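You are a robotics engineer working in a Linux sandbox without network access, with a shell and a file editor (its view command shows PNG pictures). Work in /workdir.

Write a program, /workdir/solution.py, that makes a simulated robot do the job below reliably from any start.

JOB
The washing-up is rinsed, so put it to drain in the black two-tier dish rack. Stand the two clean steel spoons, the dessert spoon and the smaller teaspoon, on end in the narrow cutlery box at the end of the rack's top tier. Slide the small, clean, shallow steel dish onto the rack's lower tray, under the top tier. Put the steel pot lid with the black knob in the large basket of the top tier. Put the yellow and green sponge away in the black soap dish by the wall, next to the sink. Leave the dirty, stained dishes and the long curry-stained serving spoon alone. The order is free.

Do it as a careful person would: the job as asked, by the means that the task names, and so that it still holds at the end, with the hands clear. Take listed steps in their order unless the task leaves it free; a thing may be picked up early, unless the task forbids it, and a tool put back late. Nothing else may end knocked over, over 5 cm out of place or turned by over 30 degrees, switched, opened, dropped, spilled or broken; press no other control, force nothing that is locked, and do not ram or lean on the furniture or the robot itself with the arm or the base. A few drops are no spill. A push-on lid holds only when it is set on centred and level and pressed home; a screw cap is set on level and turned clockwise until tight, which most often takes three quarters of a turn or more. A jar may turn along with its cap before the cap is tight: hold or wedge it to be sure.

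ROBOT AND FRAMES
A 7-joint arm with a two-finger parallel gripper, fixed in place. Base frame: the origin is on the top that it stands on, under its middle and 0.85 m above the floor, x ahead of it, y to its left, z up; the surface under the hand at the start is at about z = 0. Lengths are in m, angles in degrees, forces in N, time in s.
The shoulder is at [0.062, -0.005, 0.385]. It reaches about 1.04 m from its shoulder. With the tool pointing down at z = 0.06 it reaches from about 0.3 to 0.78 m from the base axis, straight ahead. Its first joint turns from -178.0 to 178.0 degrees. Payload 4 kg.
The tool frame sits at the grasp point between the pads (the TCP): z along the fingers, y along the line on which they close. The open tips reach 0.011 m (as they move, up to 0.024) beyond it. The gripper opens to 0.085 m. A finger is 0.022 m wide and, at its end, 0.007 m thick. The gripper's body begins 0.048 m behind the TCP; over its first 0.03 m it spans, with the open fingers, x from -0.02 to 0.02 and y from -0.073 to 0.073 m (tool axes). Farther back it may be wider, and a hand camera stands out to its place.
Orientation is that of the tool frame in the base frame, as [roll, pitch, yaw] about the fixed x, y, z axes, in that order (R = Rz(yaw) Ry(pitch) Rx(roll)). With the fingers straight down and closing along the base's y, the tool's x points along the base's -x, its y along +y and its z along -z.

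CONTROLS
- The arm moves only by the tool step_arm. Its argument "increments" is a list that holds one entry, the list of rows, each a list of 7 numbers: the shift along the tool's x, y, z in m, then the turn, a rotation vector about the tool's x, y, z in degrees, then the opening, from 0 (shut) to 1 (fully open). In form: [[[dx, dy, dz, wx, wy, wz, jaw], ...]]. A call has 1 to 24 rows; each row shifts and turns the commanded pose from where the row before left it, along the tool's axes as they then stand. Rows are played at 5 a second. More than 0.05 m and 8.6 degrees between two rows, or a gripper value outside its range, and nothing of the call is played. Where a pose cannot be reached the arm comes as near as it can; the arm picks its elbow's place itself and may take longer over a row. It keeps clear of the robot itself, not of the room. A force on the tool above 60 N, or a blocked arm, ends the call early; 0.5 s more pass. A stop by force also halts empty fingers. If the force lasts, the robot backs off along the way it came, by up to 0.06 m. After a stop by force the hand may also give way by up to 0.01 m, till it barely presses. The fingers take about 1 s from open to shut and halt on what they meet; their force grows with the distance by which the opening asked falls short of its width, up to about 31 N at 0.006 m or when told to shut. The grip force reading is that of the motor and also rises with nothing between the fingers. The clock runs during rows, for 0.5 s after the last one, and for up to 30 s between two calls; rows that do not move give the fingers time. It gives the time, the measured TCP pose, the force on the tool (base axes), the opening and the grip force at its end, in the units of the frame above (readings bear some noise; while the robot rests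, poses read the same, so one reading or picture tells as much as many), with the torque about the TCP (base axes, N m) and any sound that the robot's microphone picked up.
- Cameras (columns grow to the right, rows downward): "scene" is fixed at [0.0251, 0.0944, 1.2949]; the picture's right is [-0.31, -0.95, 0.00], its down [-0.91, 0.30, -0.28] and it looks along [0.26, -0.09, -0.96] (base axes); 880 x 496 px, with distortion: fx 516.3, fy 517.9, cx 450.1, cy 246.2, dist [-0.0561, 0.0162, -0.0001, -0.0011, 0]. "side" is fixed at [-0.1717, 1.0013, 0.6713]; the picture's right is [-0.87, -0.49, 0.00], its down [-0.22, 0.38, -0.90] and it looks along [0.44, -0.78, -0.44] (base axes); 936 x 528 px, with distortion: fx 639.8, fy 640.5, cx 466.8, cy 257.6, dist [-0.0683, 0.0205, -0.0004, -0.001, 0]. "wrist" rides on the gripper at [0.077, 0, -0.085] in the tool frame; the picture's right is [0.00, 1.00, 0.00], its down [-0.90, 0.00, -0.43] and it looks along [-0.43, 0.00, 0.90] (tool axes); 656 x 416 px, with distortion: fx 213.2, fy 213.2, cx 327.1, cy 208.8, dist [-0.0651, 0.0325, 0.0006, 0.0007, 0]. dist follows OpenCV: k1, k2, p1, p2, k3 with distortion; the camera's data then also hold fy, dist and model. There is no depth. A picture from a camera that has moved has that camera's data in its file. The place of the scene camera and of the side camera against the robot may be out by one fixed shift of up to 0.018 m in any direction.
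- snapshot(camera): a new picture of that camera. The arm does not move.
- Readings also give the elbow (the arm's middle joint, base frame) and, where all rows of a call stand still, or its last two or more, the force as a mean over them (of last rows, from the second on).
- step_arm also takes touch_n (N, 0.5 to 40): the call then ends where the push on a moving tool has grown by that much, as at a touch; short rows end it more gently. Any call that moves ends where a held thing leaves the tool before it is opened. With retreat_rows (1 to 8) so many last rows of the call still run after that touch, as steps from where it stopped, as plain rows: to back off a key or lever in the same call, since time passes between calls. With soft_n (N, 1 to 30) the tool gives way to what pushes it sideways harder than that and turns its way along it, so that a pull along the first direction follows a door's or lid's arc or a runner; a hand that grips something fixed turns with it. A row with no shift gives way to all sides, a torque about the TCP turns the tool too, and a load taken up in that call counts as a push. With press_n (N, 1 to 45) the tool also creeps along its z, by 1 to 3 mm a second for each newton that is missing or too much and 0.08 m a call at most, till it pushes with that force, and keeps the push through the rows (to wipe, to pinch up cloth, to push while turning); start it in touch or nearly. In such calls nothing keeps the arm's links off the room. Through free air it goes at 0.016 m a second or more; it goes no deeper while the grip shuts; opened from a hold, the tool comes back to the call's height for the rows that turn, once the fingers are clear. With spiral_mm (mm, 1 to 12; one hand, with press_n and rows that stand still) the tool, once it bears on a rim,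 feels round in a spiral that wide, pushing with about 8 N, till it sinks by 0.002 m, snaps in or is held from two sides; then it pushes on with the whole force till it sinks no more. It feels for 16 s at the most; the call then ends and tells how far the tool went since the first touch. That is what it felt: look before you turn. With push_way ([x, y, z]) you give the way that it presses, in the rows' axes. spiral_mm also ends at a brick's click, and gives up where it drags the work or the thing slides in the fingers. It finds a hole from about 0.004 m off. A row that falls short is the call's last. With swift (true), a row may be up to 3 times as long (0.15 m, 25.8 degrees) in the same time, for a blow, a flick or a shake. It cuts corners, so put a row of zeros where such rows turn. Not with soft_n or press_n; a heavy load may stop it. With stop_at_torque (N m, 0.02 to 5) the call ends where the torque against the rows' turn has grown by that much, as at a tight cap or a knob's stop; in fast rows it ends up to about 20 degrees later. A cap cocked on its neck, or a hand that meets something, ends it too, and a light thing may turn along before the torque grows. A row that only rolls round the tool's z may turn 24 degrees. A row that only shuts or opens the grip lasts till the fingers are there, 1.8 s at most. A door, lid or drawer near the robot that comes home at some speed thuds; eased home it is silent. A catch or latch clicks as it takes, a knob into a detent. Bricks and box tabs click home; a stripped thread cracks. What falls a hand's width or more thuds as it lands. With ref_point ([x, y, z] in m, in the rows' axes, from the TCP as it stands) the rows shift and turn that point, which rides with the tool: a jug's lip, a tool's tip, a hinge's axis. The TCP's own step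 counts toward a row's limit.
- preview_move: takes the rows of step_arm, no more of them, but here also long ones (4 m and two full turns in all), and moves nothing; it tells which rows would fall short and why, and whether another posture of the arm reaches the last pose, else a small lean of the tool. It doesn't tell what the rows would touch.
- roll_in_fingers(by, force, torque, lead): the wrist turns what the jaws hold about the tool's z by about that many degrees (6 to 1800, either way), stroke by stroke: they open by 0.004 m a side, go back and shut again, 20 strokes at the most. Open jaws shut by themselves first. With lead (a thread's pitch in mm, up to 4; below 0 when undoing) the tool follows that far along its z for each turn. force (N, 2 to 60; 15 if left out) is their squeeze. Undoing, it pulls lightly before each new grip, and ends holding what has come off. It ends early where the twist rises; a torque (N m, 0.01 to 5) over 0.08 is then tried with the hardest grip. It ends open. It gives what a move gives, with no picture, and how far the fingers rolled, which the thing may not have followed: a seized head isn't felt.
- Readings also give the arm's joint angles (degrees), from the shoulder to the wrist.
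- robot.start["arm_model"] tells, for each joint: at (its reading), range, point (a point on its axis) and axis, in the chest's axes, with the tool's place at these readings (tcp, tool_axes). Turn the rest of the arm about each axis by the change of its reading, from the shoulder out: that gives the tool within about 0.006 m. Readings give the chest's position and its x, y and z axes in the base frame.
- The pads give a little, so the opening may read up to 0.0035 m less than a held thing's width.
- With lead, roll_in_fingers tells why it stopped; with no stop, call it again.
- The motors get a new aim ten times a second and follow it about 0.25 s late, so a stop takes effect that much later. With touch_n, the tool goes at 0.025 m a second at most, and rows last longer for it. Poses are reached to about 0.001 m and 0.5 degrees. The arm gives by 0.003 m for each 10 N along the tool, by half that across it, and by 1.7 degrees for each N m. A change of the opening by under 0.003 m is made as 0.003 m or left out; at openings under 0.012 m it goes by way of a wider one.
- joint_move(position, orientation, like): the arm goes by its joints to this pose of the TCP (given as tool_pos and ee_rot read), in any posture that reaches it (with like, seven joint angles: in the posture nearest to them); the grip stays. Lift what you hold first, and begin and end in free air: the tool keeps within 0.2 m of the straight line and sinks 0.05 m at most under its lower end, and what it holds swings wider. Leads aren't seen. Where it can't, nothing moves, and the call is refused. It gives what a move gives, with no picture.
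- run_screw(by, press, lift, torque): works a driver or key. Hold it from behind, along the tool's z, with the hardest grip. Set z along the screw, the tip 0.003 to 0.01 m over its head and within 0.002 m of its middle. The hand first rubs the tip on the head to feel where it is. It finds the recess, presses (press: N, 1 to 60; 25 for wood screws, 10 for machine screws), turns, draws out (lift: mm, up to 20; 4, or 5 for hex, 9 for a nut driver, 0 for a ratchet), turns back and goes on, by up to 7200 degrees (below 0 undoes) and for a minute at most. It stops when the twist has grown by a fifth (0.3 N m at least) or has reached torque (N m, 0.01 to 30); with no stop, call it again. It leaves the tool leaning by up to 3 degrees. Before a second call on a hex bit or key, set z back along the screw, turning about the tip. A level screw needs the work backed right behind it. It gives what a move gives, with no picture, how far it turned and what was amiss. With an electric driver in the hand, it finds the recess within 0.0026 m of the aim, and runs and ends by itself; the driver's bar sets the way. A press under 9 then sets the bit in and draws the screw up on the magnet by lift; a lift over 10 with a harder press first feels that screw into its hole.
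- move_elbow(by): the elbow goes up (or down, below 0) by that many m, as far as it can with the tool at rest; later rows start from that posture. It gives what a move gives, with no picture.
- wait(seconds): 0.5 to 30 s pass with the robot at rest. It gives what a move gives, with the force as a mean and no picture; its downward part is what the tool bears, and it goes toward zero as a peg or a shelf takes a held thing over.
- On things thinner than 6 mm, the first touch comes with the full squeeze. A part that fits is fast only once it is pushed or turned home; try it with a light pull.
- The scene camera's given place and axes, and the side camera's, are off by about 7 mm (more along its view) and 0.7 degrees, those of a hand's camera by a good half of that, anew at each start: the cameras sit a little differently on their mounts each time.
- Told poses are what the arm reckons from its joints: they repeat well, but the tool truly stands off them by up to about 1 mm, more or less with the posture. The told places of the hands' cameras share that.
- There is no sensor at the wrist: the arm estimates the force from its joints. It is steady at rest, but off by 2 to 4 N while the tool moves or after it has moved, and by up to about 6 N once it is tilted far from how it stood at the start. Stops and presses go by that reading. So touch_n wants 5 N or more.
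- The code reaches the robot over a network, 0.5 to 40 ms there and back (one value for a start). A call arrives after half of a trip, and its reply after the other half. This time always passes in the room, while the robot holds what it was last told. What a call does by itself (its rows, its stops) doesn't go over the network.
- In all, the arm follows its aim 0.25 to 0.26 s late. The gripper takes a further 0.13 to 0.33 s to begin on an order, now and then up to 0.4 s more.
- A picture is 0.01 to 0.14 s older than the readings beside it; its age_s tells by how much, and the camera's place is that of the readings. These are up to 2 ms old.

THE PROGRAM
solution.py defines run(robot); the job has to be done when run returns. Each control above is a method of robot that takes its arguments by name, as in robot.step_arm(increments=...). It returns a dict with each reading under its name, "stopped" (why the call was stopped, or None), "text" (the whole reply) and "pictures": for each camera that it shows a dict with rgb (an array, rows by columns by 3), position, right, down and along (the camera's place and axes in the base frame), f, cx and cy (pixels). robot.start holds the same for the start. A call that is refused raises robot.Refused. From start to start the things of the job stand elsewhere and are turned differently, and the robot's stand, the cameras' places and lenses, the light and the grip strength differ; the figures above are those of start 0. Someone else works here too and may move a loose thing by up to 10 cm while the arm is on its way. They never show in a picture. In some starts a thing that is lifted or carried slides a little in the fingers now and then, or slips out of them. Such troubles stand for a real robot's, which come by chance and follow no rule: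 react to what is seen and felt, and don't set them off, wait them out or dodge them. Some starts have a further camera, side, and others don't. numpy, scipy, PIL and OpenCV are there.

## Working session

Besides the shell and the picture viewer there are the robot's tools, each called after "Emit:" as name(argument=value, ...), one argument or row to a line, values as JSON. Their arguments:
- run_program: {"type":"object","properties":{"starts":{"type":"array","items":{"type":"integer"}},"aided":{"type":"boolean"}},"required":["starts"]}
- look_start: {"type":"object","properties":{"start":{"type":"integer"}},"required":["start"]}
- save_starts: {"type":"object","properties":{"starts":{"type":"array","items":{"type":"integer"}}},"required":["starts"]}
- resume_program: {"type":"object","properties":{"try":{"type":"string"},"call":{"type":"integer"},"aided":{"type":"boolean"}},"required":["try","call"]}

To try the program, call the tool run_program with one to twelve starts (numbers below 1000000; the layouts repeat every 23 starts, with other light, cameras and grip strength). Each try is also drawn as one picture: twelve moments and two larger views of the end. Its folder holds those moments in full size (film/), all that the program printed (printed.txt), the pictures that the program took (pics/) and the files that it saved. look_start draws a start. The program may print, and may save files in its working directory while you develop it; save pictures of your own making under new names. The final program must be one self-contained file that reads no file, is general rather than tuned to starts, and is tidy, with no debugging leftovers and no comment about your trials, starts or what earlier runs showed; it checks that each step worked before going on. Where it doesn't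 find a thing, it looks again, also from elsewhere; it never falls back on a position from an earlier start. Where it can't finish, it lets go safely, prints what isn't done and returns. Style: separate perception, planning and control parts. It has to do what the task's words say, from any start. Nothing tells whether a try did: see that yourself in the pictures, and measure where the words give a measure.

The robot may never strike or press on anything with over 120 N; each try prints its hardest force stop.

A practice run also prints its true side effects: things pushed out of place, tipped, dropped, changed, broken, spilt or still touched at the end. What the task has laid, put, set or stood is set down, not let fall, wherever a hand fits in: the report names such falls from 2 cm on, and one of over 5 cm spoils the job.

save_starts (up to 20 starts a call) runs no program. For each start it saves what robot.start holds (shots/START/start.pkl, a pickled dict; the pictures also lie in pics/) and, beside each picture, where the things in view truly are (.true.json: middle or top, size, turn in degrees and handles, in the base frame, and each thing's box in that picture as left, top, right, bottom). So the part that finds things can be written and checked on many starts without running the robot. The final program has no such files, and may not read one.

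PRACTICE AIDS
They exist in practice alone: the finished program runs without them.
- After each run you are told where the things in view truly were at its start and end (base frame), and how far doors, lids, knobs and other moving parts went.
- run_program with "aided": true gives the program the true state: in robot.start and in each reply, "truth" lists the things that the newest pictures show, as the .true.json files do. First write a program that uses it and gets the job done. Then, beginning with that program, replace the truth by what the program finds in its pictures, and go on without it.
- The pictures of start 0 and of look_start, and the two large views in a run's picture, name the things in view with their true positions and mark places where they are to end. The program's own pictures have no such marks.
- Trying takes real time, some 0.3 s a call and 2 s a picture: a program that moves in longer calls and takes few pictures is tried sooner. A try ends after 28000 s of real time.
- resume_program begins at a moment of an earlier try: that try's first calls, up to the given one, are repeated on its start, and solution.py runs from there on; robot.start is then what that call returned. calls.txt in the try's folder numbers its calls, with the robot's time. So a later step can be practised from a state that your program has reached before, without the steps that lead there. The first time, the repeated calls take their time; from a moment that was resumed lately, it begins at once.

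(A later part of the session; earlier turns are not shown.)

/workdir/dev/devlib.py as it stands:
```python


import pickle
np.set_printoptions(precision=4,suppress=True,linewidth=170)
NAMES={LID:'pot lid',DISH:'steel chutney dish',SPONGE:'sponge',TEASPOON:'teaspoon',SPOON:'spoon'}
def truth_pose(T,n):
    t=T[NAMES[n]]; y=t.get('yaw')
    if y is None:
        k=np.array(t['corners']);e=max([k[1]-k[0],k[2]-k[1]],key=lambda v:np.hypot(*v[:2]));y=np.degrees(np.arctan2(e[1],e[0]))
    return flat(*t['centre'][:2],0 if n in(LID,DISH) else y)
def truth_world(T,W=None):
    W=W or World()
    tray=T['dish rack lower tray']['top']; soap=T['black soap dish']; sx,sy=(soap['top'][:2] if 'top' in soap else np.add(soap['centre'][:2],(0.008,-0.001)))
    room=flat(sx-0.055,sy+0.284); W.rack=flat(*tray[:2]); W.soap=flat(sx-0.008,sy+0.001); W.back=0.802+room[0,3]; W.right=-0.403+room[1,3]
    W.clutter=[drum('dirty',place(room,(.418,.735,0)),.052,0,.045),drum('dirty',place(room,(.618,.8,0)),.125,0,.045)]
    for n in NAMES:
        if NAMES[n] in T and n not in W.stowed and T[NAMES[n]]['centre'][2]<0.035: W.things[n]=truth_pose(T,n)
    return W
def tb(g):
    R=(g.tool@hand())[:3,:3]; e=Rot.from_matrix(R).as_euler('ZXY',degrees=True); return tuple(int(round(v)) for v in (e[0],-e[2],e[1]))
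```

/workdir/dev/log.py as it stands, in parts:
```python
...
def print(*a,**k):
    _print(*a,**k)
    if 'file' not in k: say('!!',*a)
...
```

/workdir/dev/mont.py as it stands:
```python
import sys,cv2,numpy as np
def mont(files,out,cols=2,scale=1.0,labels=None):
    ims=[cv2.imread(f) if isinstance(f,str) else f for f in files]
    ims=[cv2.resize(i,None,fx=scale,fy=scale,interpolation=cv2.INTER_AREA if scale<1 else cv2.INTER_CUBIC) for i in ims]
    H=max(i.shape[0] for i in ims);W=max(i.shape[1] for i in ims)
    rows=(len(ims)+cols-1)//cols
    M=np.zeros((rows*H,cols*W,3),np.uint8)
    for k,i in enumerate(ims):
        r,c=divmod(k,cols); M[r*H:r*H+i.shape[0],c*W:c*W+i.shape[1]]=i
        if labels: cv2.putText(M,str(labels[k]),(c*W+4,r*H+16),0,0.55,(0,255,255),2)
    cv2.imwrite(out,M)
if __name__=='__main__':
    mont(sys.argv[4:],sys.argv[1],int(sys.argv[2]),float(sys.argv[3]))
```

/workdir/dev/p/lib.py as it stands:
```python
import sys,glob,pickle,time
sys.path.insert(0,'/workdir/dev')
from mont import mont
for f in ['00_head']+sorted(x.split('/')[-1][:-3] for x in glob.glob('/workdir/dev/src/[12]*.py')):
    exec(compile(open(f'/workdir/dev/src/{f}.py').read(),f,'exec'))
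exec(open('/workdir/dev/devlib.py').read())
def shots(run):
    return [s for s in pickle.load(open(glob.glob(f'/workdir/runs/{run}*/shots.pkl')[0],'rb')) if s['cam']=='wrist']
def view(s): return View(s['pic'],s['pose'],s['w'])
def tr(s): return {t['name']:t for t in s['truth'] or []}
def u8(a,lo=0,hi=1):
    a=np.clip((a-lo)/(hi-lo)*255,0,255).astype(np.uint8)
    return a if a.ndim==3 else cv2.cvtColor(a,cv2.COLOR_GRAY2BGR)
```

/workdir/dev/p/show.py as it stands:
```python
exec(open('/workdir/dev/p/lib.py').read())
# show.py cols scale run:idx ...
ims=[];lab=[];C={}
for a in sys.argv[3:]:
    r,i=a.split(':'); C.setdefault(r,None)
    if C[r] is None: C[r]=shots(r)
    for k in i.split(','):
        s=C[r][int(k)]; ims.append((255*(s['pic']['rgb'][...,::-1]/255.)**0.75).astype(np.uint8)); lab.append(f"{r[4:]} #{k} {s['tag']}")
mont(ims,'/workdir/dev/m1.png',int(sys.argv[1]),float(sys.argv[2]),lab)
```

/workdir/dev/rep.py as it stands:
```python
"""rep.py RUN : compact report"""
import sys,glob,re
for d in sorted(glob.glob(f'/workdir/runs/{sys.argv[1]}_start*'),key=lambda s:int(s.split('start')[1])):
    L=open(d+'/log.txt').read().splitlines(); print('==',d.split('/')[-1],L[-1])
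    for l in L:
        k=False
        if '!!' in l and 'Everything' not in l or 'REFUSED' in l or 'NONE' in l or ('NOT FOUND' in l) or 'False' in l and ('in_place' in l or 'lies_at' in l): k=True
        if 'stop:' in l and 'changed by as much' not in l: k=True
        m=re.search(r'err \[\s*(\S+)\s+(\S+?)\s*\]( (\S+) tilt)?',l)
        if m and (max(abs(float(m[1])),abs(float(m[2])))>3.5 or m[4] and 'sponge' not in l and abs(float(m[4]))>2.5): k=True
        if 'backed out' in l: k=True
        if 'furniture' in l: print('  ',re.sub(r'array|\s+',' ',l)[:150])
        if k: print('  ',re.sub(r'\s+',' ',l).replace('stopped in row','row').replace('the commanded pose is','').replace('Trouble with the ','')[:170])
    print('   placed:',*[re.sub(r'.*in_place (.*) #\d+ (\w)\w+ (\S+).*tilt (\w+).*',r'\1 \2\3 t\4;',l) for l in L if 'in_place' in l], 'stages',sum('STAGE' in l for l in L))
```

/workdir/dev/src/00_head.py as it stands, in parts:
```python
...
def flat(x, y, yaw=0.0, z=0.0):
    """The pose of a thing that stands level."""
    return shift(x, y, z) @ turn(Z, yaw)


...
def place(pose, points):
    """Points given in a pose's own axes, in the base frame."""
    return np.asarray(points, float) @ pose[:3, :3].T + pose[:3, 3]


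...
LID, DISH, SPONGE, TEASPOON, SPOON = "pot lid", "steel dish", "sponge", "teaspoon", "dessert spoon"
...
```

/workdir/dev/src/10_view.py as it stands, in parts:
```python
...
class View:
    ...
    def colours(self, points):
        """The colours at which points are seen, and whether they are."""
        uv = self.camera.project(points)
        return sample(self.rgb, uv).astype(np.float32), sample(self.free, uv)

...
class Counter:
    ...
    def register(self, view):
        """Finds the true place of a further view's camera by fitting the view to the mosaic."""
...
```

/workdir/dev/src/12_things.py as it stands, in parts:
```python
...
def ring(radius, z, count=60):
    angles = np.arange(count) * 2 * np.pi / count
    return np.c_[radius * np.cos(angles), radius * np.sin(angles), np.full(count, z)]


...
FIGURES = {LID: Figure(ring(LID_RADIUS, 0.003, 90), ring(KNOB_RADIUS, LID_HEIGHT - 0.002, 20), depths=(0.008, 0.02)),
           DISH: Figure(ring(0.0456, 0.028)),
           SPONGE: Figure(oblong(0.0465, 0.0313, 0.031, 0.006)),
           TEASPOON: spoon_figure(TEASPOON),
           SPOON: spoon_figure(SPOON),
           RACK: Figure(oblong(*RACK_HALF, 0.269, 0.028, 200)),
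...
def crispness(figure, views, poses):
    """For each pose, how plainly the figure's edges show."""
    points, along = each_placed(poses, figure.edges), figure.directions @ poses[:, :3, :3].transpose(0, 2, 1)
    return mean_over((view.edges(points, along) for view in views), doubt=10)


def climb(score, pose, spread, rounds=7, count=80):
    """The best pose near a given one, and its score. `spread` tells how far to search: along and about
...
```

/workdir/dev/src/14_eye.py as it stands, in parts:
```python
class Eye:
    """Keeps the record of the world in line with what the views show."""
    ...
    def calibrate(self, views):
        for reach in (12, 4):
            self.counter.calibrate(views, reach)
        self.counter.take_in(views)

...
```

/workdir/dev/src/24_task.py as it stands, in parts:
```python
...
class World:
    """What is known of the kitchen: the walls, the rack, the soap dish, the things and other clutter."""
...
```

Emit:
run_program(
  starts=[1,3,4,5,6,7],
  aided=true,
)

```text
start 1: the program ran to its end; ended at 440 s after 176 calls; force stops 0; side effects: none; picture: runs/026_start1/film.png
truly, at the start (base frame, m): spoon middle [0.204, 0.287, 0.009], turned -82.0 degrees; dish rack cutlery box top [0.543, -0.011, 0.179], turned 180.0 degrees; teaspoon middle [0.392, 0.43, 0.007], turned 38.0 degrees; steel chutney dish middle [0.107, 0.415, 0.015], turned 7.0 degrees; dish rack lower tray top [0.543, -0.188, 0.033], turned 180.0 degrees; pot lid middle [0.481, 0.235, 0.028], turned 98.0 degrees; dish rack top basket top [0.543, -0.236, 0.179], turned 180.0 degrees; sponge middle [0.527, 0.518, 0.016]; black soap dish top [0.005, -0.334, 0.004], turned 180.0 degrees; canister middle [0.6, 0.38, 0.773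], turned -97.0 degrees
truly, at the end (base frame, m): spoon middle [0.508, 0.035, 0.271], turned -88.0 degrees; dish rack cutlery box top [0.543, -0.011, 0.179], turned 180.0 degrees; teaspoon middle [0.444, 0.033, 0.247], turned -92.0 degrees; steel chutney dish middle [0.477, -0.159, 0.048], turned -126.0 degrees; dish rack lower tray top [0.543, -0.188, 0.033], turned 180.0 degrees; pot lid middle [0.544, -0.237, 0.25], turned 98.0 degrees; dish rack top basket top [0.543, -0.236, 0.179], turned 180.0 degrees; sponge middle [0.036, -0.333, 0.032]; black soap dish top [0.005, -0.334, 0.004], turned 180.0 degrees
truly, parts that move: sink wall socket switch turns from -7 (shut) to 7 (open) degrees: -7 at the start, -7 to -7 on the way, -7 at the end; left tap handle turns from 0 (shut) to 90 (open) degrees: 0 at the start, 0 to 0 on the way, 0 at the end
Everything is put away.

start 3: the program ran to its end; ended at 1216 s after 471 calls; force stops 0; side effects: none; picture: runs/026_start3/film.png
truly, at the start (base frame, m): spoon middle [0.34, 0.257, 0.009], turned 115.0 degrees; dish rack cutlery box top [0.596, 0.039, 0.179], turned 180.0 degrees; teaspoon middle [0.405, 0.576, 0.007], turned -50.0 degrees; steel chutney dish middle [0.223, 0.499, 0.015], turned 28.0 degrees; dish rack lower tray top [0.596, -0.138, 0.033], turned 180.0 degrees; pot lid middle [0.557, 0.323, 0.028], turned -24.0 degrees; dish rack top basket top [0.596, -0.186, 0.179], turned 180.0 degrees; sponge middle [0.556, 0.569, 0.016]; black soap dish top [0.055, -0.284, 0.004], turned 180.0 degrees; canister middle [0.65, 0.43, 0.773], turned -97.0 degrees
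truly, at the end (base frame, m): spoon middle [0.559, 0.085, 0.271], turned -89.0 degrees; dish rack cutlery box top [0.596, 0.039, 0.179], turned 180.0 degrees; teaspoon middle [0.497, 0.081, 0.246], turned -90.0 degrees; steel chutney dish middle [0.528, -0.137, 0.048], turned -41.0 degrees; dish rack lower tray top [0.596, -0.138, 0.033], turned 180.0 degrees; pot lid middle [0.596, -0.186, 0.25], turned -31.0 degrees; dish rack top basket top [0.596, -0.186, 0.179], turned 180.0 degrees; sponge middle [0.082, -0.283, 0.032]; black soap dish top [0.055, -0.284, 0.004], turned 180.0 degrees
truly, parts that move: sink wall socket switch turns from -7 (shut) to 7 (open) degrees: -7 at the start, -7 to -7 on the way, -7 at the end; left tap handle turns from 0 (shut) to 90 (open) degrees: 0 at the start, 0 to 0 on the way, 0 at the end
Trouble with the teaspoon: it is not in the hand.
Trouble with the teaspoon: it is not in the hand.
Trouble with the teaspoon: it is not in the hand.
Trouble with the teaspoon: it is not seen where it should be.
Trouble with the teaspoon: it is not in the hand.
Trouble with the teaspoon: it is not in the hand.
Trouble with the teaspoon: it is not in the hand.
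Trouble with the teaspoon: it is not in the hand.
Trouble with the teaspoon: it is not in the hand.
Trouble with the teaspoon: it is not in the hand.
Trouble with the teaspoon: it is not in the hand.
Everything is put away.

start 4: the program ran to its end; ended at 521 s after 194 calls; force stops 0; side effects: none; picture: runs/026_start4/film.png
truly, at the start (base frame, m): spoon middle [0.522, 0.418, 0.009], turned -165.0 degrees; dish rack cutlery box top [0.586, 0.039, 0.179], turned 180.0 degrees; teaspoon middle [0.488, 0.561, 0.007], turned 111.0 degrees; steel chutney dish middle [0.214, 0.362, 0.015], turned -94.0 degrees; dish rack lower tray top [0.586, -0.138, 0.033], turned 180.0 degrees; pot lid middle [0.649, 0.245, 0.028], turned -94.0 degrees; dish rack top basket top [0.586, -0.186, 0.179], turned 180.0 degrees; sponge middle [0.644, 0.574, 0.016]; black soap dish top [0.055, -0.284, 0.004], turned 180.0 degrees
truly, at the end (base frame, m): spoon middle [0.573, 0.086, 0.271], turned -88.0 degrees; dish rack cutlery box top [0.586, 0.039, 0.179], turned -180.0 degrees; teaspoon middle [0.487, 0.083, 0.246], turned -85.0 degrees; steel chutney dish middle [0.517, -0.138, 0.048], turned 172.0 degrees; dish rack lower tray top [0.586, -0.138, 0.033], turned -180.0 degrees; pot lid middle [0.586, -0.187, 0.25], turned -94.0 degrees; dish rack top basket top [0.586, -0.186, 0.179], turned -180.0 degrees; sponge middle [0.082, -0.283, 0.032]; black soap dish top [0.055, -0.284, 0.004], turned 180.0 degrees
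truly, parts that move: sink wall socket switch turns from -7 (shut) to 7 (open) degrees: -7 at the start, -7 to -7 on the way, -7 at the end; left tap handle turns from 0 (shut) to 90 (open) degrees: 0 at the start, 0 to 0 on the way, 0 at the end
Everything is put away.

start 5: the program ran to its end; ended at 880 s after 333 calls; force stops 0; side effects: none; picture: runs/026_start5/film.png
truly, at the start (base frame, m): spoon middle [0.423, 0.254, 0.009], turned 88.0 degrees; dish rack cutlery box top [0.593, 0.039, 0.179], turned 180.0 degrees; teaspoon middle [0.506, 0.472, 0.007], turned 26.0 degrees; steel chutney dish middle [0.298, 0.511, 0.015], turned 156.0 degrees; dish rack lower tray top [0.593, -0.138, 0.033], turned 180.0 degrees; pot lid middle [0.583, 0.251, 0.028], turned -89.0 degrees; dish rack top basket top [0.593, -0.186, 0.179], turned 180.0 degrees; sponge middle [0.451, 0.595, 0.016]; black soap dish top [0.055, -0.284, 0.004], turned 180.0 degrees; canister middle [0.65, 0.43, 0.773], turned -97.0 degrees
truly, at the end (base frame, m): spoon middle [0.557, 0.085, 0.27], turned -74.0 degrees; dish rack cutlery box top [0.593, 0.039, 0.179], turned 180.0 degrees; teaspoon middle [0.489, 0.034, 0.232], turned 86.0 degrees; steel chutney dish middle [0.527, -0.139, 0.048], turned 84.0 degrees; dish rack lower tray top [0.593, -0.138, 0.033], turned 180.0 degrees; pot lid middle [0.593, -0.187, 0.25], turned -89.0 degrees; dish rack top basket top [0.593, -0.186, 0.179], turned 180.0 degrees; sponge middle [0.084, -0.284, 0.032]; black soap dish top [0.055, -0.284, 0.004], turned -180.0 degrees
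truly, parts that move: sink wall socket switch turns from -7 (shut) to 7 (open) degrees: -7 at the start, -7 to -7 on the way, -7 at the end; left tap handle turns from 0 (shut) to 90 (open) degrees: 0 at the start, 0 to 0 on the way, 0 at the end
Trouble with the teaspoon: the arm did not take the planned posture.
Trouble with the teaspoon: the arm did not take the planned posture.
Trouble with the teaspoon: the arm did not take the planned posture.
Trouble with the teaspoon: the arm did not take the planned posture.
Trouble with the teaspoon: it is not in the hand.
Trouble with the teaspoon: it is not in the hand.
Not done: the teaspoon, because it was not found.

start 6: the program ran to its end; ended at 519 s after 191 calls; force stops 0; side effects: none; picture: runs/026_start6/film.png
truly, at the start (base frame, m): spoon middle [0.299, 0.195, 0.009], turned 15.0 degrees; dish rack cutlery box top [0.582, -0.011, 0.179], turned 180.0 degrees; teaspoon middle [0.453, 0.427, 0.007], turned 155.0 degrees; steel chutney dish middle [0.297, 0.323, 0.015], turned 0.0 degrees; dish rack lower tray top [0.582, -0.188, 0.033], turned 180.0 degrees; pot lid middle [0.602, 0.216, 0.028], turned 81.0 degrees; dish rack top basket top [0.582, -0.236, 0.179], turned 180.0 degrees; sponge middle [0.695, 0.541, 0.016]; black soap dish top [0.055, -0.334, 0.004], turned 180.0 degrees
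truly, at the end (base frame, m): spoon middle [0.558, 0.035, 0.271], turned -89.0 degrees; dish rack cutlery box top [0.582, -0.011, 0.179], turned 180.0 degrees; teaspoon middle [0.484, 0.032, 0.246], turned -86.0 degrees; steel chutney dish middle [0.516, -0.157, 0.048], turned -136.0 degrees; dish rack lower tray top [0.582, -0.188, 0.033], turned 180.0 degrees; pot lid middle [0.583, -0.236, 0.25], turned 81.0 degrees; dish rack top basket top [0.582, -0.236, 0.179], turned 180.0 degrees; sponge middle [0.083, -0.331, 0.032]; black soap dish top [0.055, -0.334, 0.004], turned 180.0 degrees
truly, parts that move: sink wall socket switch turns from -7 (shut) to 7 (open) degrees: -7 at the start, -7 to -7 on the way, -7 at the end; left tap handle turns from 0 (shut) to 90 (open) degrees: 0 at the start, 0 to 0 on the way, 0 at the end
Everything is put away.

start 7: the program ran to its end; ended at 570 s after 212 calls; force stops 0; side effects: none; picture: runs/026_start7/film.png
truly, at the start (base frame, m): spoon middle [0.435, 0.276, 0.009], turned 89.0 degrees; dish rack cutlery box top [0.58, 0.039, 0.179], turned 180.0 degrees; teaspoon middle [0.461, 0.497, 0.007], turned 174.0 degrees; steel chutney dish middle [0.202, 0.344, 0.015], turned -31.0 degrees; dish rack lower tray top [0.58, -0.138, 0.033], turned 180.0 degrees; pot lid middle [0.635, 0.315, 0.028], turned 58.0 degrees; dish rack top basket top [0.58, -0.186, 0.179], turned 180.0 degrees; sponge middle [0.514, 0.597, 0.016]; black soap dish top [0.055, -0.284, 0.004], turned 180.0 degrees
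truly, at the end (base frame, m): spoon middle [0.568, 0.085, 0.271], turned -89.0 degrees; dish rack cutlery box top [0.58, 0.039, 0.179], turned 180.0 degrees; teaspoon middle [0.483, 0.083, 0.246], turned -85.0 degrees; steel chutney dish middle [0.514, -0.137, 0.048], turned -156.0 degrees; dish rack lower tray top [0.58, -0.138, 0.033], turned 180.0 degrees; pot lid middle [0.58, -0.187, 0.25], turned 48.0 degrees; dish rack top basket top [0.58, -0.186, 0.179], turned 180.0 degrees; sponge middle [0.084, -0.284, 0.032]; black soap dish top [0.055, -0.284, 0.004], turned 180.0 degrees
truly, parts that move: sink wall socket switch turns from -7 (shut) to 7 (open) degrees: -7 at the start, -7 to -7 on the way, -7 at the end; left tap handle turns from 0 (shut) to 90 (open) degrees: 0 at the start, 0 to 0 on the way, 0 at the end
Everything is put away.
```

```bash
cd /workdir; python3 dev/rep.py 026
```

```text
== 026_start1 [440] end cpu 78 pics 47
   [56] furniture 0.753 -0.453 ( ([ 0.543, -0.189]), -0.1) ( ([-0.004, -0.33 ]), -0.5) {'soap dish': [1.04], 'dish rack': [1.39]} [-0.0027 -0.0001 -0.000
   [180] lies_at steel dish #22 False 0.47 true [0.477, -0.159, 0.048] yaw -126.0 tilt 0
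   [180] in_place steel dish #22 False 0.47 want [ 0.475 -0.159 0.036] true [0.477, -0.159, 0.048] yaw -126.0 tilt 0
   placed: pot lid T0.94 t0; steel dish F0.47 t0; steel dish T0.5 t0; sponge T0.86 tNone; teaspoon T0.67 t108; dessert spoon T1.04 t106; stages 1
== 026_start3 [1216] end cpu 250 pics 136
   [56] furniture 0.802 -0.403 ( ([ 0.596, -0.137]), 0.1) ( ([ 0.045, -0.283]), 0.9) {'soap dish': [1.02, 0.76], 'dish rack': [1.44]} [-0.0026 0.0012 0.0
   [138] find teaspoon 3 #21 NOT FOUND lik [] true [0.405, 0.576, 0.007] yaw -50.0 tilt 0
   [196] lies_at steel dish #22 False 0.46 true [0.528, -0.137, 0.048] yaw -41.0 tilt 0
   [196] in_place steel dish #22 False 0.46 want [ 0.528 -0.138 0.036] true [0.528, -0.137, 0.048] yaw -41.0 tilt 0
   [306] stop: row 16: the held thing left the tool;  [0.3999, 0.4624, 0.0772] [1.0, 1.7, -0.8] w 0.0
   [308] backed out [0.4001 0.4621 0.0772] true [0.403, 0.475, 0.007] yaw 36.0 tilt 0
   [308] !! teaspoon: it is not in the hand.
   [425] stop: row 3: the held thing left the tool;  [0.4169, 0.3439, 0.1418] [0.3, 0.5, -1.4] w 0.0
   [427] backed out [0.417 0.344 0.1418] true [0.473, 0.364, 0.007] yaw 65.0 tilt 0
   [427] !! teaspoon: it is not in the hand.
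   [491] stop: row 2: the held thing left the tool;  [0.449, 0.3151, 0.0495] [0.9, 0.0, -3.0] w 0.0
   [497] backed out [0.4494 0.3153 0.0966] true [0.469, 0.366, 0.007] yaw 65.0 tilt 0
   [497] !! teaspoon: it is not in the hand.
   [556] lies_at teaspoon #60 False 0.07 true [0.415, 0.329, 0.007] yaw 61.0 tilt 13
   [558] backed out [0.4438 0.3166 0.0966] true [0.415, 0.329, 0.007] yaw 61.0 tilt 13
   [558] !! teaspoon: it is not seen where it should be.
   [622] stop: row 3: the held thing left the tool;  [0.3883, 0.2809, 0.0611] [1.7, 0.6, -2.0] w 0.0
   [628] backed out [0.388 0.2806 0.0965] true [0.417, 0.327, 0.007] yaw 57.0 tilt 18
   [628] !! teaspoon: it is not in the hand.
   [644] find teaspoon 3 #72 [0.416 0.328] 54 up 0.0,1.0 lik [0.97, 0.79] err [-0.6 1. ] -2.7 tilt 18
   [688] stop: row 3: the held thing left the tool;  [0.3863, 0.286, 0.0568] [1.4, 1.1, -2.5] w 0.0
   [693] backed out [0.3856 0.2856 0.0971] true [0.418, 0.326, 0.007] yaw 51.0 tilt 13
   [693] !! teaspoon: it is not in the hand.
   [752] backed out [0.385 0.2857 0.0968] true [0.385, 0.33, 0.007] yaw 57.0 tilt 5
   [752] !! teaspoon: it is not in the hand.
   [817] stop: row 4: the held thing left the tool;  [0.3767, 0.3197, 0.0787] [0.4, 0.6, -3.2] w 0.0
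   [818] backed out [0.3767 0.3197 0.0786] true [0.382, 0.327, 0.007] yaw 57.0 tilt 5
   [818] !! teaspoon: it is not in the hand.
   [887] find teaspoon 3 #101 NOT FOUND lik [0.8] true [0.401, 0.439, 0.007] yaw 89.0 tilt 5
   [1034] stop: row 5: the held thing left the tool;  [0.398, 0.3854, 0.0963] [1.7, 1.2, -1.5] w 0.0
   [1036] backed out [0.3983 0.3853 0.0963] true [0.398, 0.41, 0.007] yaw 90.0 tilt 0
   [1036] !! teaspoon: it is not in the hand.
   [1080] stop: row 6: the held thing left the tool;  [0.4544, 0.3082, 0.1742] [0.0, 2.1, -1.1] w 0.0
   [1082] backed out [0.4542 0.3082 0.1746] true [0.534, 0.285, 0.008] yaw 58.0 tilt 176
   [1082] !! teaspoon: it is not in the hand.
   [1134] stop: row 8: the held thing left the tool;  [0.4007, 0.4247, 0.0841] [1.3, 1.8, -1.5] w 0.0
   [1136] backed out [0.4004 0.4249 0.0841] true [0.428, 0.364, 0.008] yaw 67.0 tilt 176
   [1136] !! teaspoon: it is not in the hand.
   [1151] find teaspoon 3 #130 [0.425 0.36 ] 68 up 0.0,-1.0 lik [0.87, 0.67] err [-3. -3.7] 0.8 tilt 176
   placed: pot lid T0.98 t0; steel dish F0.46 t0; steel dish T0.55 t0; sponge T0.88 tNone; dessert spoon T1.04 t106; teaspoon T0.68 t75; stages 6
== 026_start4 [521] end cpu 117 pics 58
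   [58] furniture 0.802 -0.402 ( ([ 0.586, -0.138]), 0.2) ( ([ 0.045, -0.282]), 0.4) {'soap dish': [1.05, 1.04], 'dish rack': [1.43]} [-0.0013 -0.0003 -0
   [204] find dessert spoon 3 #26 NOT FOUND lik [0.7] true [0.522, 0.418, 0.009] yaw -165.0 tilt 0
   [262] find dessert spoon 3 #32 NOT FOUND lik [1.08, 0.82] true [0.522, 0.418, 0.009] yaw -165.0 tilt 0
   [262] find teaspoon 3 #32 [0.516 0.412] -163 up 0.3,1.0 lik [1.08, 1.08, 1.07, 0.71] err [ 28. -149.1] 86.5 tilt 0
   [299] find dessert spoon 3 #38 NOT FOUND lik [1.06, 0.82] true [0.522, 0.418, 0.009] yaw -165.0 tilt 0
   [299] find teaspoon 3 #38 [0.517 0.412] -163 up 0.3,1.0 lik [1.06, 1.05, 1.04, 0.68] err [ 28.7 -148.9] 86.5 tilt 0
   placed: pot lid T0.94 t0; steel dish T0.52 t0; sponge T1.02 tNone; teaspoon T0.61 t109; dessert spoon T1.02 t107; stages 1
== 026_start5 [880] end cpu 169 pics 106
   [57] furniture 0.802 -0.403 ( ([ 0.594, -0.138]), 0.1) ( ([ 0.046, -0.284]), 0.8) {'soap dish': [0.95, 0.92], 'dish rack': [1.44]} [0.0005 0.0012 0.00
   [142] find sponge 3 #21 NOT FOUND lik [] true [0.451, 0.595, 0.016] yaw None tilt None
   [198] lies_at steel dish #22 False 0.46 true [0.527, -0.139, 0.048] yaw 84.0 tilt 0
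   [198] in_place steel dish #22 False 0.46 want [ 0.526 -0.138 0.036] true [0.527, -0.139, 0.048] yaw 84.0 tilt 0
   [284] !! teaspoon: the arm did not take the planned posture.
   [309] !! teaspoon: the arm did not take the planned posture.
   [334] !! teaspoon: the arm did not take the planned posture.
   [359] !! teaspoon: the arm did not take the planned posture.
   [398] stop: row 12: the held thing left the tool;  [0.3478, 0.3059, 0.2576] [-0.7, 0.3, -0.2] w 0.0
   [400] backed out [0.3477 0.3059 0.2574] true [0.33, 0.22, 0.007] yaw -39.0 tilt 13
   [400] !! teaspoon: it is not in the hand.
   [413] find teaspoon 3 #50 [0.329 0.221] -36 up 0.0,1.0 lik [1.03, 0.98, 0.77] err [-0.5 1.2] 2.8 tilt 13
   [557] stop: row 5: the held thing left the tool;  [0.4982, 0.1119, 0.3052] [0.7, -2.8, -0.8] w 0.0
   [560] backed out [0.4975 0.0996 0.329 ] true [0.489, 0.034, 0.232] yaw 86.0 tilt 53
   [560] !! teaspoon: it is not in the hand.
   [581] find dessert spoon 3 #63 [0.42 0.255] 91 up 0.0,1.0 lik [1.01, 0.84] err [-0.9 0.6] 2.8 tilt 14
   [581] find teaspoon 3 #63 NOT FOUND lik [0.74] true [0.489, 0.034, 0.232] yaw 86.0 tilt 53
   [624] find teaspoon 8 #71 NOT FOUND lik [0.69, 0.68] true [0.489, 0.034, 0.232] yaw 86.0 tilt 53
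   [676] find teaspoon 8 #79 NOT FOUND lik [0.74, 0.69] true [0.489, 0.034, 0.232] yaw 86.0 tilt 53
   [820] find teaspoon 8 #98 NOT FOUND lik [] true [0.489, 0.034, 0.232] yaw 86.0 tilt 53
   [872] find teaspoon 8 #106 NOT FOUND lik [] true [0.489, 0.034, 0.232] yaw 86.0 tilt 53
   [880] !! Not done: the teaspoon, because it was not found.
   placed: pot lid T0.95 t0; steel dish F0.46 t0; steel dish T0.54 t0; sponge T1.01 tNone; dessert spoon T0.69 t108; stages 2
== 026_start6 [519] end cpu 95 pics 51
   [56] furniture 0.803 -0.452 ( ([ 0.583, -0.189]), 0.0) ( ([ 0.046, -0.331]), 0.1) {'soap dish': [1.06, 0.64], 'dish rack': [1.41]} [-0.0005 0.0034 -0.
   [136] find teaspoon 3 #21 NOT FOUND lik [] true [0.453, 0.427, 0.007] yaw 155.0 tilt 0
   placed: pot lid T0.92 t0; steel dish T0.5 t0; sponge T0.94 tNone; teaspoon T0.47 t110; dessert spoon T0.99 t107; stages 2
== 026_start7 [570] end cpu 116 pics 56
   [56] furniture 0.801 -0.403 ( ([ 0.58 , -0.139]), 0.1) ( ([ 0.045, -0.283]), 0.4) {'soap dish': [1.0, 0.85], 'dish rack': [1.42]} [-0.0055 0.0006 0.00
   placed: pot lid T0.9 t0; steel dish T0.54 t0; sponge T0.93 tNone; teaspoon T0.74 t109; dessert spoon T1.04 t108; stages 3
```

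```bash
cd /workdir; ls runs | tail -8
awk '/^\[(2[5-9][0-9]|[345][0-9][0-9])\]/' runs/026_start5/log.txt | grep -v "find dessert\|lies_at" | cut -c1-190 | sed 's/the force on the tool changed by as much as was aske*/touch/'; echo; awk '/^\[(7[0-9][0-9])\]/' runs/026_start5/log.txt | grep "lifted\|above\|release\|down\|PLAN" | cut -c1-170
```

```text
025_start1
025_start2
026_start1
026_start3
026_start4
026_start5
026_start6
026_start7
[253]    stop: stopped in row 9: touch  [0.0851, -0.284, 0.0406] [0.0, 0.0, 3.9] w 0.0373
[253]   release at [ 0.0849 -0.2839  0.0415] F [-0.5, 0.1, 3.0] w 0.037
[258]   down sponge true [0.084, -0.284, 0.032] yaw None tilt None
[258]   in_place sponge #29 True 1.01 want [ 0.084 -0.285  0.016] true [0.084, -0.284, 0.032] yaw None tilt None
[270]   find teaspoon 3 #33 [0.506 0.472] 25 up 0.0,1.0 lik [1.12] err [0.2 0.3] -0.5 tilt 0
[270] PLAN teaspoon final (-0.32, 180, -30) head -155 -> -90 berth [-0.096  0.209] 2 p [ 87.  61.  49. 105. -96.  22.  50.] cpu 61
[284] !! Trouble with the teaspoon: the arm did not take the planned posture.
[296]   find teaspoon 3 #36 [0.506 0.472] 25 up 0.0,1.0 lik [1.11] err [0.1 0.3] -0.5 tilt 0
[296] PLAN teaspoon final (-0.32, 180, -30) head -155 -> -90 berth [-0.096  0.209] 2 p [ 87.  61.  49. 105. -96.  22.  50.] cpu 66
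[309] !! Trouble with the teaspoon: the arm did not take the planned posture.
[320]   find teaspoon 3 #39 [0.506 0.472] 26 up 0.0,1.0 lik [1.07, 0.66] err [-0.3  0.2] -0.5 tilt 0
[320] PLAN teaspoon final (-0.32, 180, -30) head -154 -> -90 berth [-0.096  0.209] 2 p [ 87.  61.  49. 105. -97.  22.  50.] cpu 72
[334] !! Trouble with the teaspoon: the arm did not take the planned posture.
[345]   find teaspoon 3 #42 [0.506 0.472] 26 up 0.0,1.0 lik [1.1] err [0.1 0.3] -0.4 tilt 0
[345] PLAN teaspoon final (-0.32, 180, -30) head -154 -> -90 berth [-0.096  0.209] 2 p [ 87.  61.  49. 105. -97.  22.  50.] cpu 78
[359] !! Trouble with the teaspoon: the arm did not take the planned posture.
[370]   find teaspoon 3 #45 [0.506 0.472] 25 up 0.0,1.0 lik [1.09] err [0.3 0.4] -0.6 tilt 0
[370] PLAN teaspoon final (-0.32, 180, -20) head -155 -> -90 berth [-0.096  0.209] 7 p [ 78.  58.  42.  95. -60.  28.  20.] cpu 88
[391]    stop: stopped in row 8: touch  [0.4597, 0.4504, 0.026] [-0.5, -0.8, 1.1] w 0.0215
[395]   lifted teaspoon w 0.0089 true [0.505, 0.473, 0.078] yaw 27.0 tilt 1 inhand [42 -1 35] nominal [39  0 43]
[398]    stop: stopped in row 12: the held thing left the tool; the commanded pose is  [0.3478, 0.3059, 0.2576] [-0.7, 0.3, -0.2] w 0.0
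[400]   backed out [0.3477 0.3059 0.2574] true [0.33, 0.22, 0.007] yaw -39.0 tilt 13
[400] !! Trouble with the teaspoon: it is not in the hand.
[413]   find teaspoon 3 #50 [0.329 0.221] -36 up 0.0,1.0 lik [1.03, 0.98, 0.77] err [-0.5  1.2] 2.8 tilt 13
[438]   find teaspoon 3 #53 [0.329 0.219] -39 up -0.3,1.0 lik [1.08, 0.95, 0.74, 0.67] err [-1.1 -0.9] 0.0 tilt 13
[438] PLAN teaspoon STAGE (-0.1, 180, 0) head 141 -> -90 berth [0.33 0.44] 19 p [ 70.  46.  41. 127. -64.  31. -18.] cpu 121
[479]    stop: stopped in row 7: touch  [0.3194, 0.2302, 0.024] [0.1, 0.4, 1.2] w 0.0221
[483]   lifted teaspoon w 0.0073 true [0.33, 0.22, 0.077] yaw -42.0 tilt 13 inhand [14  0 17] nominal [14  2 23]
[488]   above teaspoon w 0.0073 true [0.331, 0.439, 0.068] yaw 87.0 tilt 13 inhand [14  2 17]
[493]    stop: stopped in row 12: touch  [0.3285, 0.4249, 0.0241] [0.0, 0.0, 0.1] w 0.0073
[494]   release at [0.3286 0.4248 0.0249] F [0.5, -0.2, -0.9] w 0.0073
[498]   down teaspoon true [0.331, 0.439, 0.007] yaw 87.0 tilt 13
[509]    posture off [-5.  1. -6. -0. -6.  3.  7.] [  66.   44.  -10.  129.  134.   20. -152.]
[520]   find teaspoon 3 #58 [0.333 0.439] 87 up -0.3,1.0 lik [1.06] err [ 1.6 -0.3] -0.5 tilt 13
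[520] PLAN teaspoon final (-0.32, 180, -30) head -93 -> -93 berth [-0.094  0.209] 8 p [  62.   49.   28.  127. -113.   43.  150.] cpu 128
[541]    stop: stopped in row 8: touch  [0.3291, 0.3842, 0.0262] [1.5, -0.1, 0.7] w 0.0224
[545]   lifted teaspoon w 0.0023 true [0.328, 0.438, 0.073] yaw 85.0 tilt 84 inhand [35 -3 48] nominal [35  1 50]
[551]   above teaspoon w 0.0023 true [0.496, 0.06, 0.372] yaw -79.0 tilt 94 inhand [35 -4 49]
[557]    stop: stopped in row 5: the held thing left the tool; the commanded pose is   [0.4982, 0.1119, 0.3052] [0.7, -2.8, -0.8] w 0.0
[560]   backed out [0.4975 0.0996 0.329 ] true [0.489, 0.034, 0.232] yaw 86.0 tilt 53
[560] !! Trouble with the teaspoon: it is not in the hand.
[581]   find teaspoon 3 #63 NOT FOUND lik [0.74] true [0.489, 0.034, 0.232] yaw 86.0 tilt 53

[714]   lifted dessert spoon w 0.0092 true [0.422, 0.253, 0.079] yaw 88.0 tilt 11 inhand [18  1 15] nominal [19  3 23]
[716]   above dessert spoon w 0.0092 true [0.398, 0.44, 0.07] yaw 89.0 tilt 11 inhand [19  1 15]
[722]   release at [0.3966 0.4208 0.025 ] F [-0.6, 0.6, -1.8] w 0.0092
[726]   down dessert spoon true [0.398, 0.439, 0.009] yaw 89.0 tilt 14
[747] PLAN dessert spoon final (-0.18, 180, -30) head -91 -> -90 berth [-0.032  0.209] 9 p [ 42.  49.   9. 114. -95.  30. 141.] cpu 159
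[770]   lifted dessert spoon w 0.0109 true [0.399, 0.439, 0.078] yaw 88.0 tilt 8 inhand [29  1 37] nominal [25  2 44]
[775]   above dessert spoon w 0.0109 true [0.559, 0.066, 0.396] yaw -83.0 tilt 105 inhand [29  0 38]
[784]   release at [0.5584 0.1077 0.3108] F [0.8, -0.9, -1.1] w 0.0106
[788]   down dessert spoon true [0.557, 0.085, 0.27] yaw -74.0 tilt 108
```

```bash
cd /workdir; grep -h "teaspoon" runs/026_start3/log.txt | grep "PLAN\|lifted\|above\|down\|find teaspoon 3" | cut -c1-150 | sed -n 1,70p
```

```text
[138]   find teaspoon 3 #21 NOT FOUND lik [] true [0.405, 0.576, 0.007] yaw -50.0 tilt 0
[214]   find teaspoon 3 #27 [0.403 0.577] -49 up 0.0,1.0 lik [1.02, 1.02] err [-1.6  1.3] 0.7 tilt 0
[277]   find teaspoon 3 #33 [0.404 0.577] -49 up 0.0,1.0 lik [1.15] err [-1.1  1.1] 0.8 tilt 0
[277] PLAN teaspoon STAGE (-0.1, 180, 0) head 131 -> -90 berth [0.4  0.44] 19 p [  60.   69.   -0.   47.    0.   65. -109.] cpu 55
[303]   lifted teaspoon w 0.0076 true [0.405, 0.575, 0.077] yaw -49.0 tilt 1 inhand [17  0 17] nominal [14  0 24]
[323]   find teaspoon 3 #38 [0.402 0.476] 36 up 0.0,1.0 lik [1.08] err [-1.4  0.8] -0.4 tilt 0
[323] PLAN teaspoon STAGE (-0.1, 180, 0) head -144 -> -90 berth [0.4  0.44] 19 p [ 55.  56.  -0.  79.   0.  46. -19.] cpu 76
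[365]   lifted teaspoon w 0.0072 true [0.402, 0.475, 0.078] yaw 35.0 tilt 1 inhand [14  0 17] nominal [14  0 24]
[367]   above teaspoon w 0.0072 true [0.4, 0.44, 0.068] yaw 90.0 tilt 0 inhand [14  0 17]
[377]   down teaspoon true [0.401, 0.44, 0.007] yaw 89.0 tilt 0
[396]   find teaspoon 3 #43 [0.4   0.441] 90 up 0.0,1.0 lik [1.06, 0.68] err [-1.3  0.5] 0.6 tilt 0
[396] PLAN teaspoon final (-0.32, 180, -30) head -90 -> -90 berth [-0.096  0.209] 9 p [ 47.  49.  18. 115. -95.  37. 142.] cpu 85
[424]   lifted teaspoon w 0.0087 true [0.399, 0.439, 0.077] yaw 89.0 tilt 1 inhand [37  0 43] nominal [34  0 50]
[446]   find teaspoon 3 #48 [0.472 0.365] 65 up 0.0,1.0 lik [1.09] err [-1.5  0.7] -0.1 tilt 0
[463]   find teaspoon 3 #51 [0.472 0.365] 65 up 0.0,1.0 lik [1.09] err [-0.9  1.4] 0.1 tilt 0
[463] PLAN teaspoon final (-0.32, 180, -30) head -115 -> -90 berth [-0.096  0.209] 6 p [  54.   52.   36.  123. -113.   46.  138.] cpu 103
[516]   find teaspoon 3 #56 [0.468 0.368] 65 up 0.0,1.0 lik [1.09, 0.84, 0.8, 0.66] err [-1.4  1.7] 0.1 tilt 0
[532]   find teaspoon 3 #59 [0.468 0.367] 66 up 0.0,1.0 lik [1.08] err [-1.1  1.3] 0.6 tilt 0
[532] PLAN teaspoon final (-0.32, 180, -30) head -114 -> -90 berth [-0.096  0.209] 6 p [  54.   52.   36.  123. -113.   46.  138.] cpu 120
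[571]   find teaspoon 3 #64 [0.416 0.329] 61 up -0.3,1.0 lik [1.03] err [ 1.3 -0. ] -0.3 tilt 13
[594]   find teaspoon 3 #67 [0.416 0.328] 60 up -0.3,1.0 lik [1.06, 0.7] err [ 1.1 -0.6] -0.6 tilt 13
[594] PLAN teaspoon final (-0.32, 180, -30) head -120 -> -93 berth [-0.094  0.209] 5 p [  62.   54.   44.  137. -124.   56.  144.] cpu 136
[644]   find teaspoon 3 #72 [0.416 0.328] 54 up 0.0,1.0 lik [0.97, 0.79] err [-0.6  1. ] -2.7 tilt 18
[661]   find teaspoon 3 #75 [0.414 0.329] 57 up 0.3,1.0 lik [1.0, 0.69] err [-2.9  2.3] -0.2 tilt 18
[661] PLAN teaspoon final (-0.32, 180, -20) head -123 -> -76 berth [-0.098  0.209] 5 p [  69.   51.   47.  130. -107.   42.  119.] cpu 151
[708]   find teaspoon 3 #80 [0.419 0.325] 51 up -0.3,1.0 lik [1.13, 0.79, 0.67] err [ 0.6 -0.5] -0.4 tilt 13
[724]   find teaspoon 3 #83 [0.418 0.325] 51 up -0.3,1.0 lik [1.07, 0.7] err [ 0.3 -0.6] -0.4 tilt 13
[724] PLAN teaspoon final (-0.32, 180, -20) head -129 -> -104 berth [-0.094  0.209] 4 p [  75.   55.   54.  131. -108.   46.  110.] cpu 167
[768]   find teaspoon 3 #88 [0.384 0.331] 57 up 0.0,1.0 lik [1.08, 0.8, 0.72] err [-0.7  1.3] -0.1 tilt 5
[795]   find teaspoon 3 #91 [0.384 0.331] 57 up 0.0,1.0 lik [1.02] err [-0.9  1.1] 0.1 tilt 5
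[795] PLAN teaspoon STAGE (-0.1, 180, 0) head -123 -> -90 berth [0.4  0.44] 19 p [ 45.  45.  -0. 106.   0.  28.  12.] cpu 185
[828]   find teaspoon 3 #96 [0.381 0.328] 56 up 0.0,1.0 lik [1.05, 0.67] err [-1.5  1.3] -1.1 tilt 5
[828] PLAN teaspoon STAGE (-0.1, 180, 0) head -124 -> -90 berth [0.4  0.44] 19 p [ 45.  45.  -0. 107.   0.  28.  11.] cpu 195
[854]   lifted teaspoon w 0.0072 true [0.381, 0.327, 0.077] yaw 55.0 tilt 5 inhand [14  1 17] nominal [14  0 24]
[855]   above teaspoon w 0.0072 true [0.399, 0.439, 0.068] yaw 89.0 tilt 5 inhand [13  0 16]
[865]   down teaspoon true [0.401, 0.439, 0.007] yaw 89.0 tilt 5
[887]   find teaspoon 3 #101 NOT FOUND lik [0.8] true [0.401, 0.439, 0.007] yaw 89.0 tilt 5
[941]   find teaspoon 3 #106 [0.4  0.44] 89 up 0.0,1.0 lik [1.03, 0.79, 0.75] err [-1.   0.6] -0.2 tilt 5
[1010]   find teaspoon 3 #112 [0.4  0.44] 89 up 0.0,1.0 lik [0.94, 0.94] err [-1.1  0.7] -0.0 tilt 5
[1010] PLAN teaspoon final (-0.32, 180, -30) head -91 -> -90 berth [-0.096  0.209] 8 p [ 47.  49.  19. 115. -96.  37. 142.] cpu 222
[1057]   find teaspoon 3 #117 [0.397 0.411] 90 up 0.0,1.0 lik [1.17, 0.69] err [-0.5  1.2] -0.3 tilt 0
[1057] PLAN teaspoon final (-0.32, 180, -30) head -90 -> -90 berth [-0.096  0.209] 8 p [ 44.  49.  19. 118. -96.  39. 147.] cpu 228
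[1078]   lifted teaspoon w 0.0087 true [0.397, 0.411, 0.077] yaw 89.0 tilt 1 inhand [37  0 44] nominal [34  0 50]
[1097]   find teaspoon 3 #122 [0.532 0.283] 58 up 0.0,-1.0 lik [0.94] err [-1.9 -2. ] 0.1 tilt 176
[1110]   find teaspoon 3 #125 [0.533 0.286] 58 up 0.0,-1.0 lik [1.0] err [-0.7  1.5] -0.1 tilt 176
[1110] PLAN teaspoon STAGE (-0.1, 180, 0) head -122 -> -90 berth [0.4  0.44] 19 p [30. 53. -0. 86.  0. 41. 28.] cpu 240
[1132]   lifted teaspoon w 0.0072 true [0.533, 0.285, 0.078] yaw 58.0 tilt 176 inhand [13  0 16] nominal [14  0 10]
[1151]   find teaspoon 3 #130 [0.425 0.36 ] 68 up 0.0,-1.0 lik [0.87, 0.67] err [-3.  -3.7] 0.8 tilt 176
[1166]   find teaspoon 3 #133 [0.427 0.366] 67 up -0.0,-1.0 lik [1.04] err [-1.5  1.9] 0.2 tilt 176
[1166] PLAN teaspoon final (-0.32, 180, -30) head -113 -> -90 berth [-0.096  0.221] 5 p [  62.   54.   44.  130. -116.   54.  140.] cpu 249
[1190]   lifted teaspoon w 0.0087 true [0.426, 0.365, 0.079] yaw 67.0 tilt 176 inhand [37  1 42] nominal [41  0 38]
[1196]   above teaspoon w 0.0087 true [0.497, 0.063, 0.375] yaw -89.0 tilt 75 inhand [32  0 42]
[1206]   down teaspoon true [0.497, 0.081, 0.246] yaw -90.0 tilt 75
```

```bash
cd /workdir
cat > dev/p/d.py <<'E'
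exec(open('/workdir/dev/p/lib.py').read())
import re
def eye_of(S):
    E=Eye(World()); E.calibrate([view(s) for s in S[:12]]); return E
for run in sys.argv[1:]:
    S=shots(run); E=eye_of(S)
    for i,s in enumerate(S):
        if s['tag']=='check_place steel dish':
            v=E.counter.register(view(s)); c=tr(s)[NAMES[DISH]]['centre']
            wall=np.vstack([ring(0.04,z,24) for z in (.008,.015,.022)]); o=[]
            for dx,dy in ((0,0),(0,.1),(0,-.07),(.11,0),(0,.16),(-.13,0)):
                p=flat(c[0]+dx,c[1]+dy,0,.033)
                sc=climb(lambda P:crispness(FIGURES[DISH],[v],P),p,(.006,.006,.002,0,0,0),5,60)[1]
                rgb,seen=v.colours(place(p,wall)); o.append(f"{sc:.2f}/{np.median(rgb[seen>.5][:,2])/v.brightness if (seen>.5).any() else -1:.2f}")
            print(run,i,*o)
E
export OMP_NUM_THREADS=1 OPENBLAS_NUM_THREADS=1
python3 dev/p/d.py 026_start1 026_start3 026_start4 & python3 dev/p/d.py 026_start5 026_start6 026_start7; wait
python3 dev/p/show.py 3 0.66 026_start4:29,30,31 026_start3:98,99,100 026_start1:22,23,46
```

```text
026_start5 22 0.66/0.33 0.44/0.33 0.24/0.14 0.34/0.27 0.29/0.20 0.23/0.71
026_start5 23 0.73/0.42 0.15/0.30 0.31/0.13 0.29/0.05 0.37/0.32 0.25/0.80
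026_start6 22 0.82/0.32 0.49/0.31 0.21/0.11 0.40/0.13 0.39/0.08 0.29/0.62
026_start7 22 0.66/0.49 0.46/0.42 0.37/0.17 0.42/0.08 0.41/0.21 0.25/0.88
026_start1 22 0.81/0.35 0.49/0.31 0.27/0.15 0.33/0.25 0.40/0.18 0.20/0.70
026_start1 23 0.74/0.52 0.34/0.37 0.10/0.17 0.32/0.06 0.18/0.21 0.16/0.87
026_start3 22 0.74/0.32 0.47/0.32 0.35/0.12 0.38/0.16 0.43/0.21 0.23/0.77
026_start3 23 0.77/0.47 0.20/0.33 0.18/0.13 0.33/0.05 0.34/0.30 0.27/0.93
026_start4 22 0.86/0.33 0.63/0.40 0.31/0.15 0.42/0.27 0.48/0.20 0.24/0.78
```

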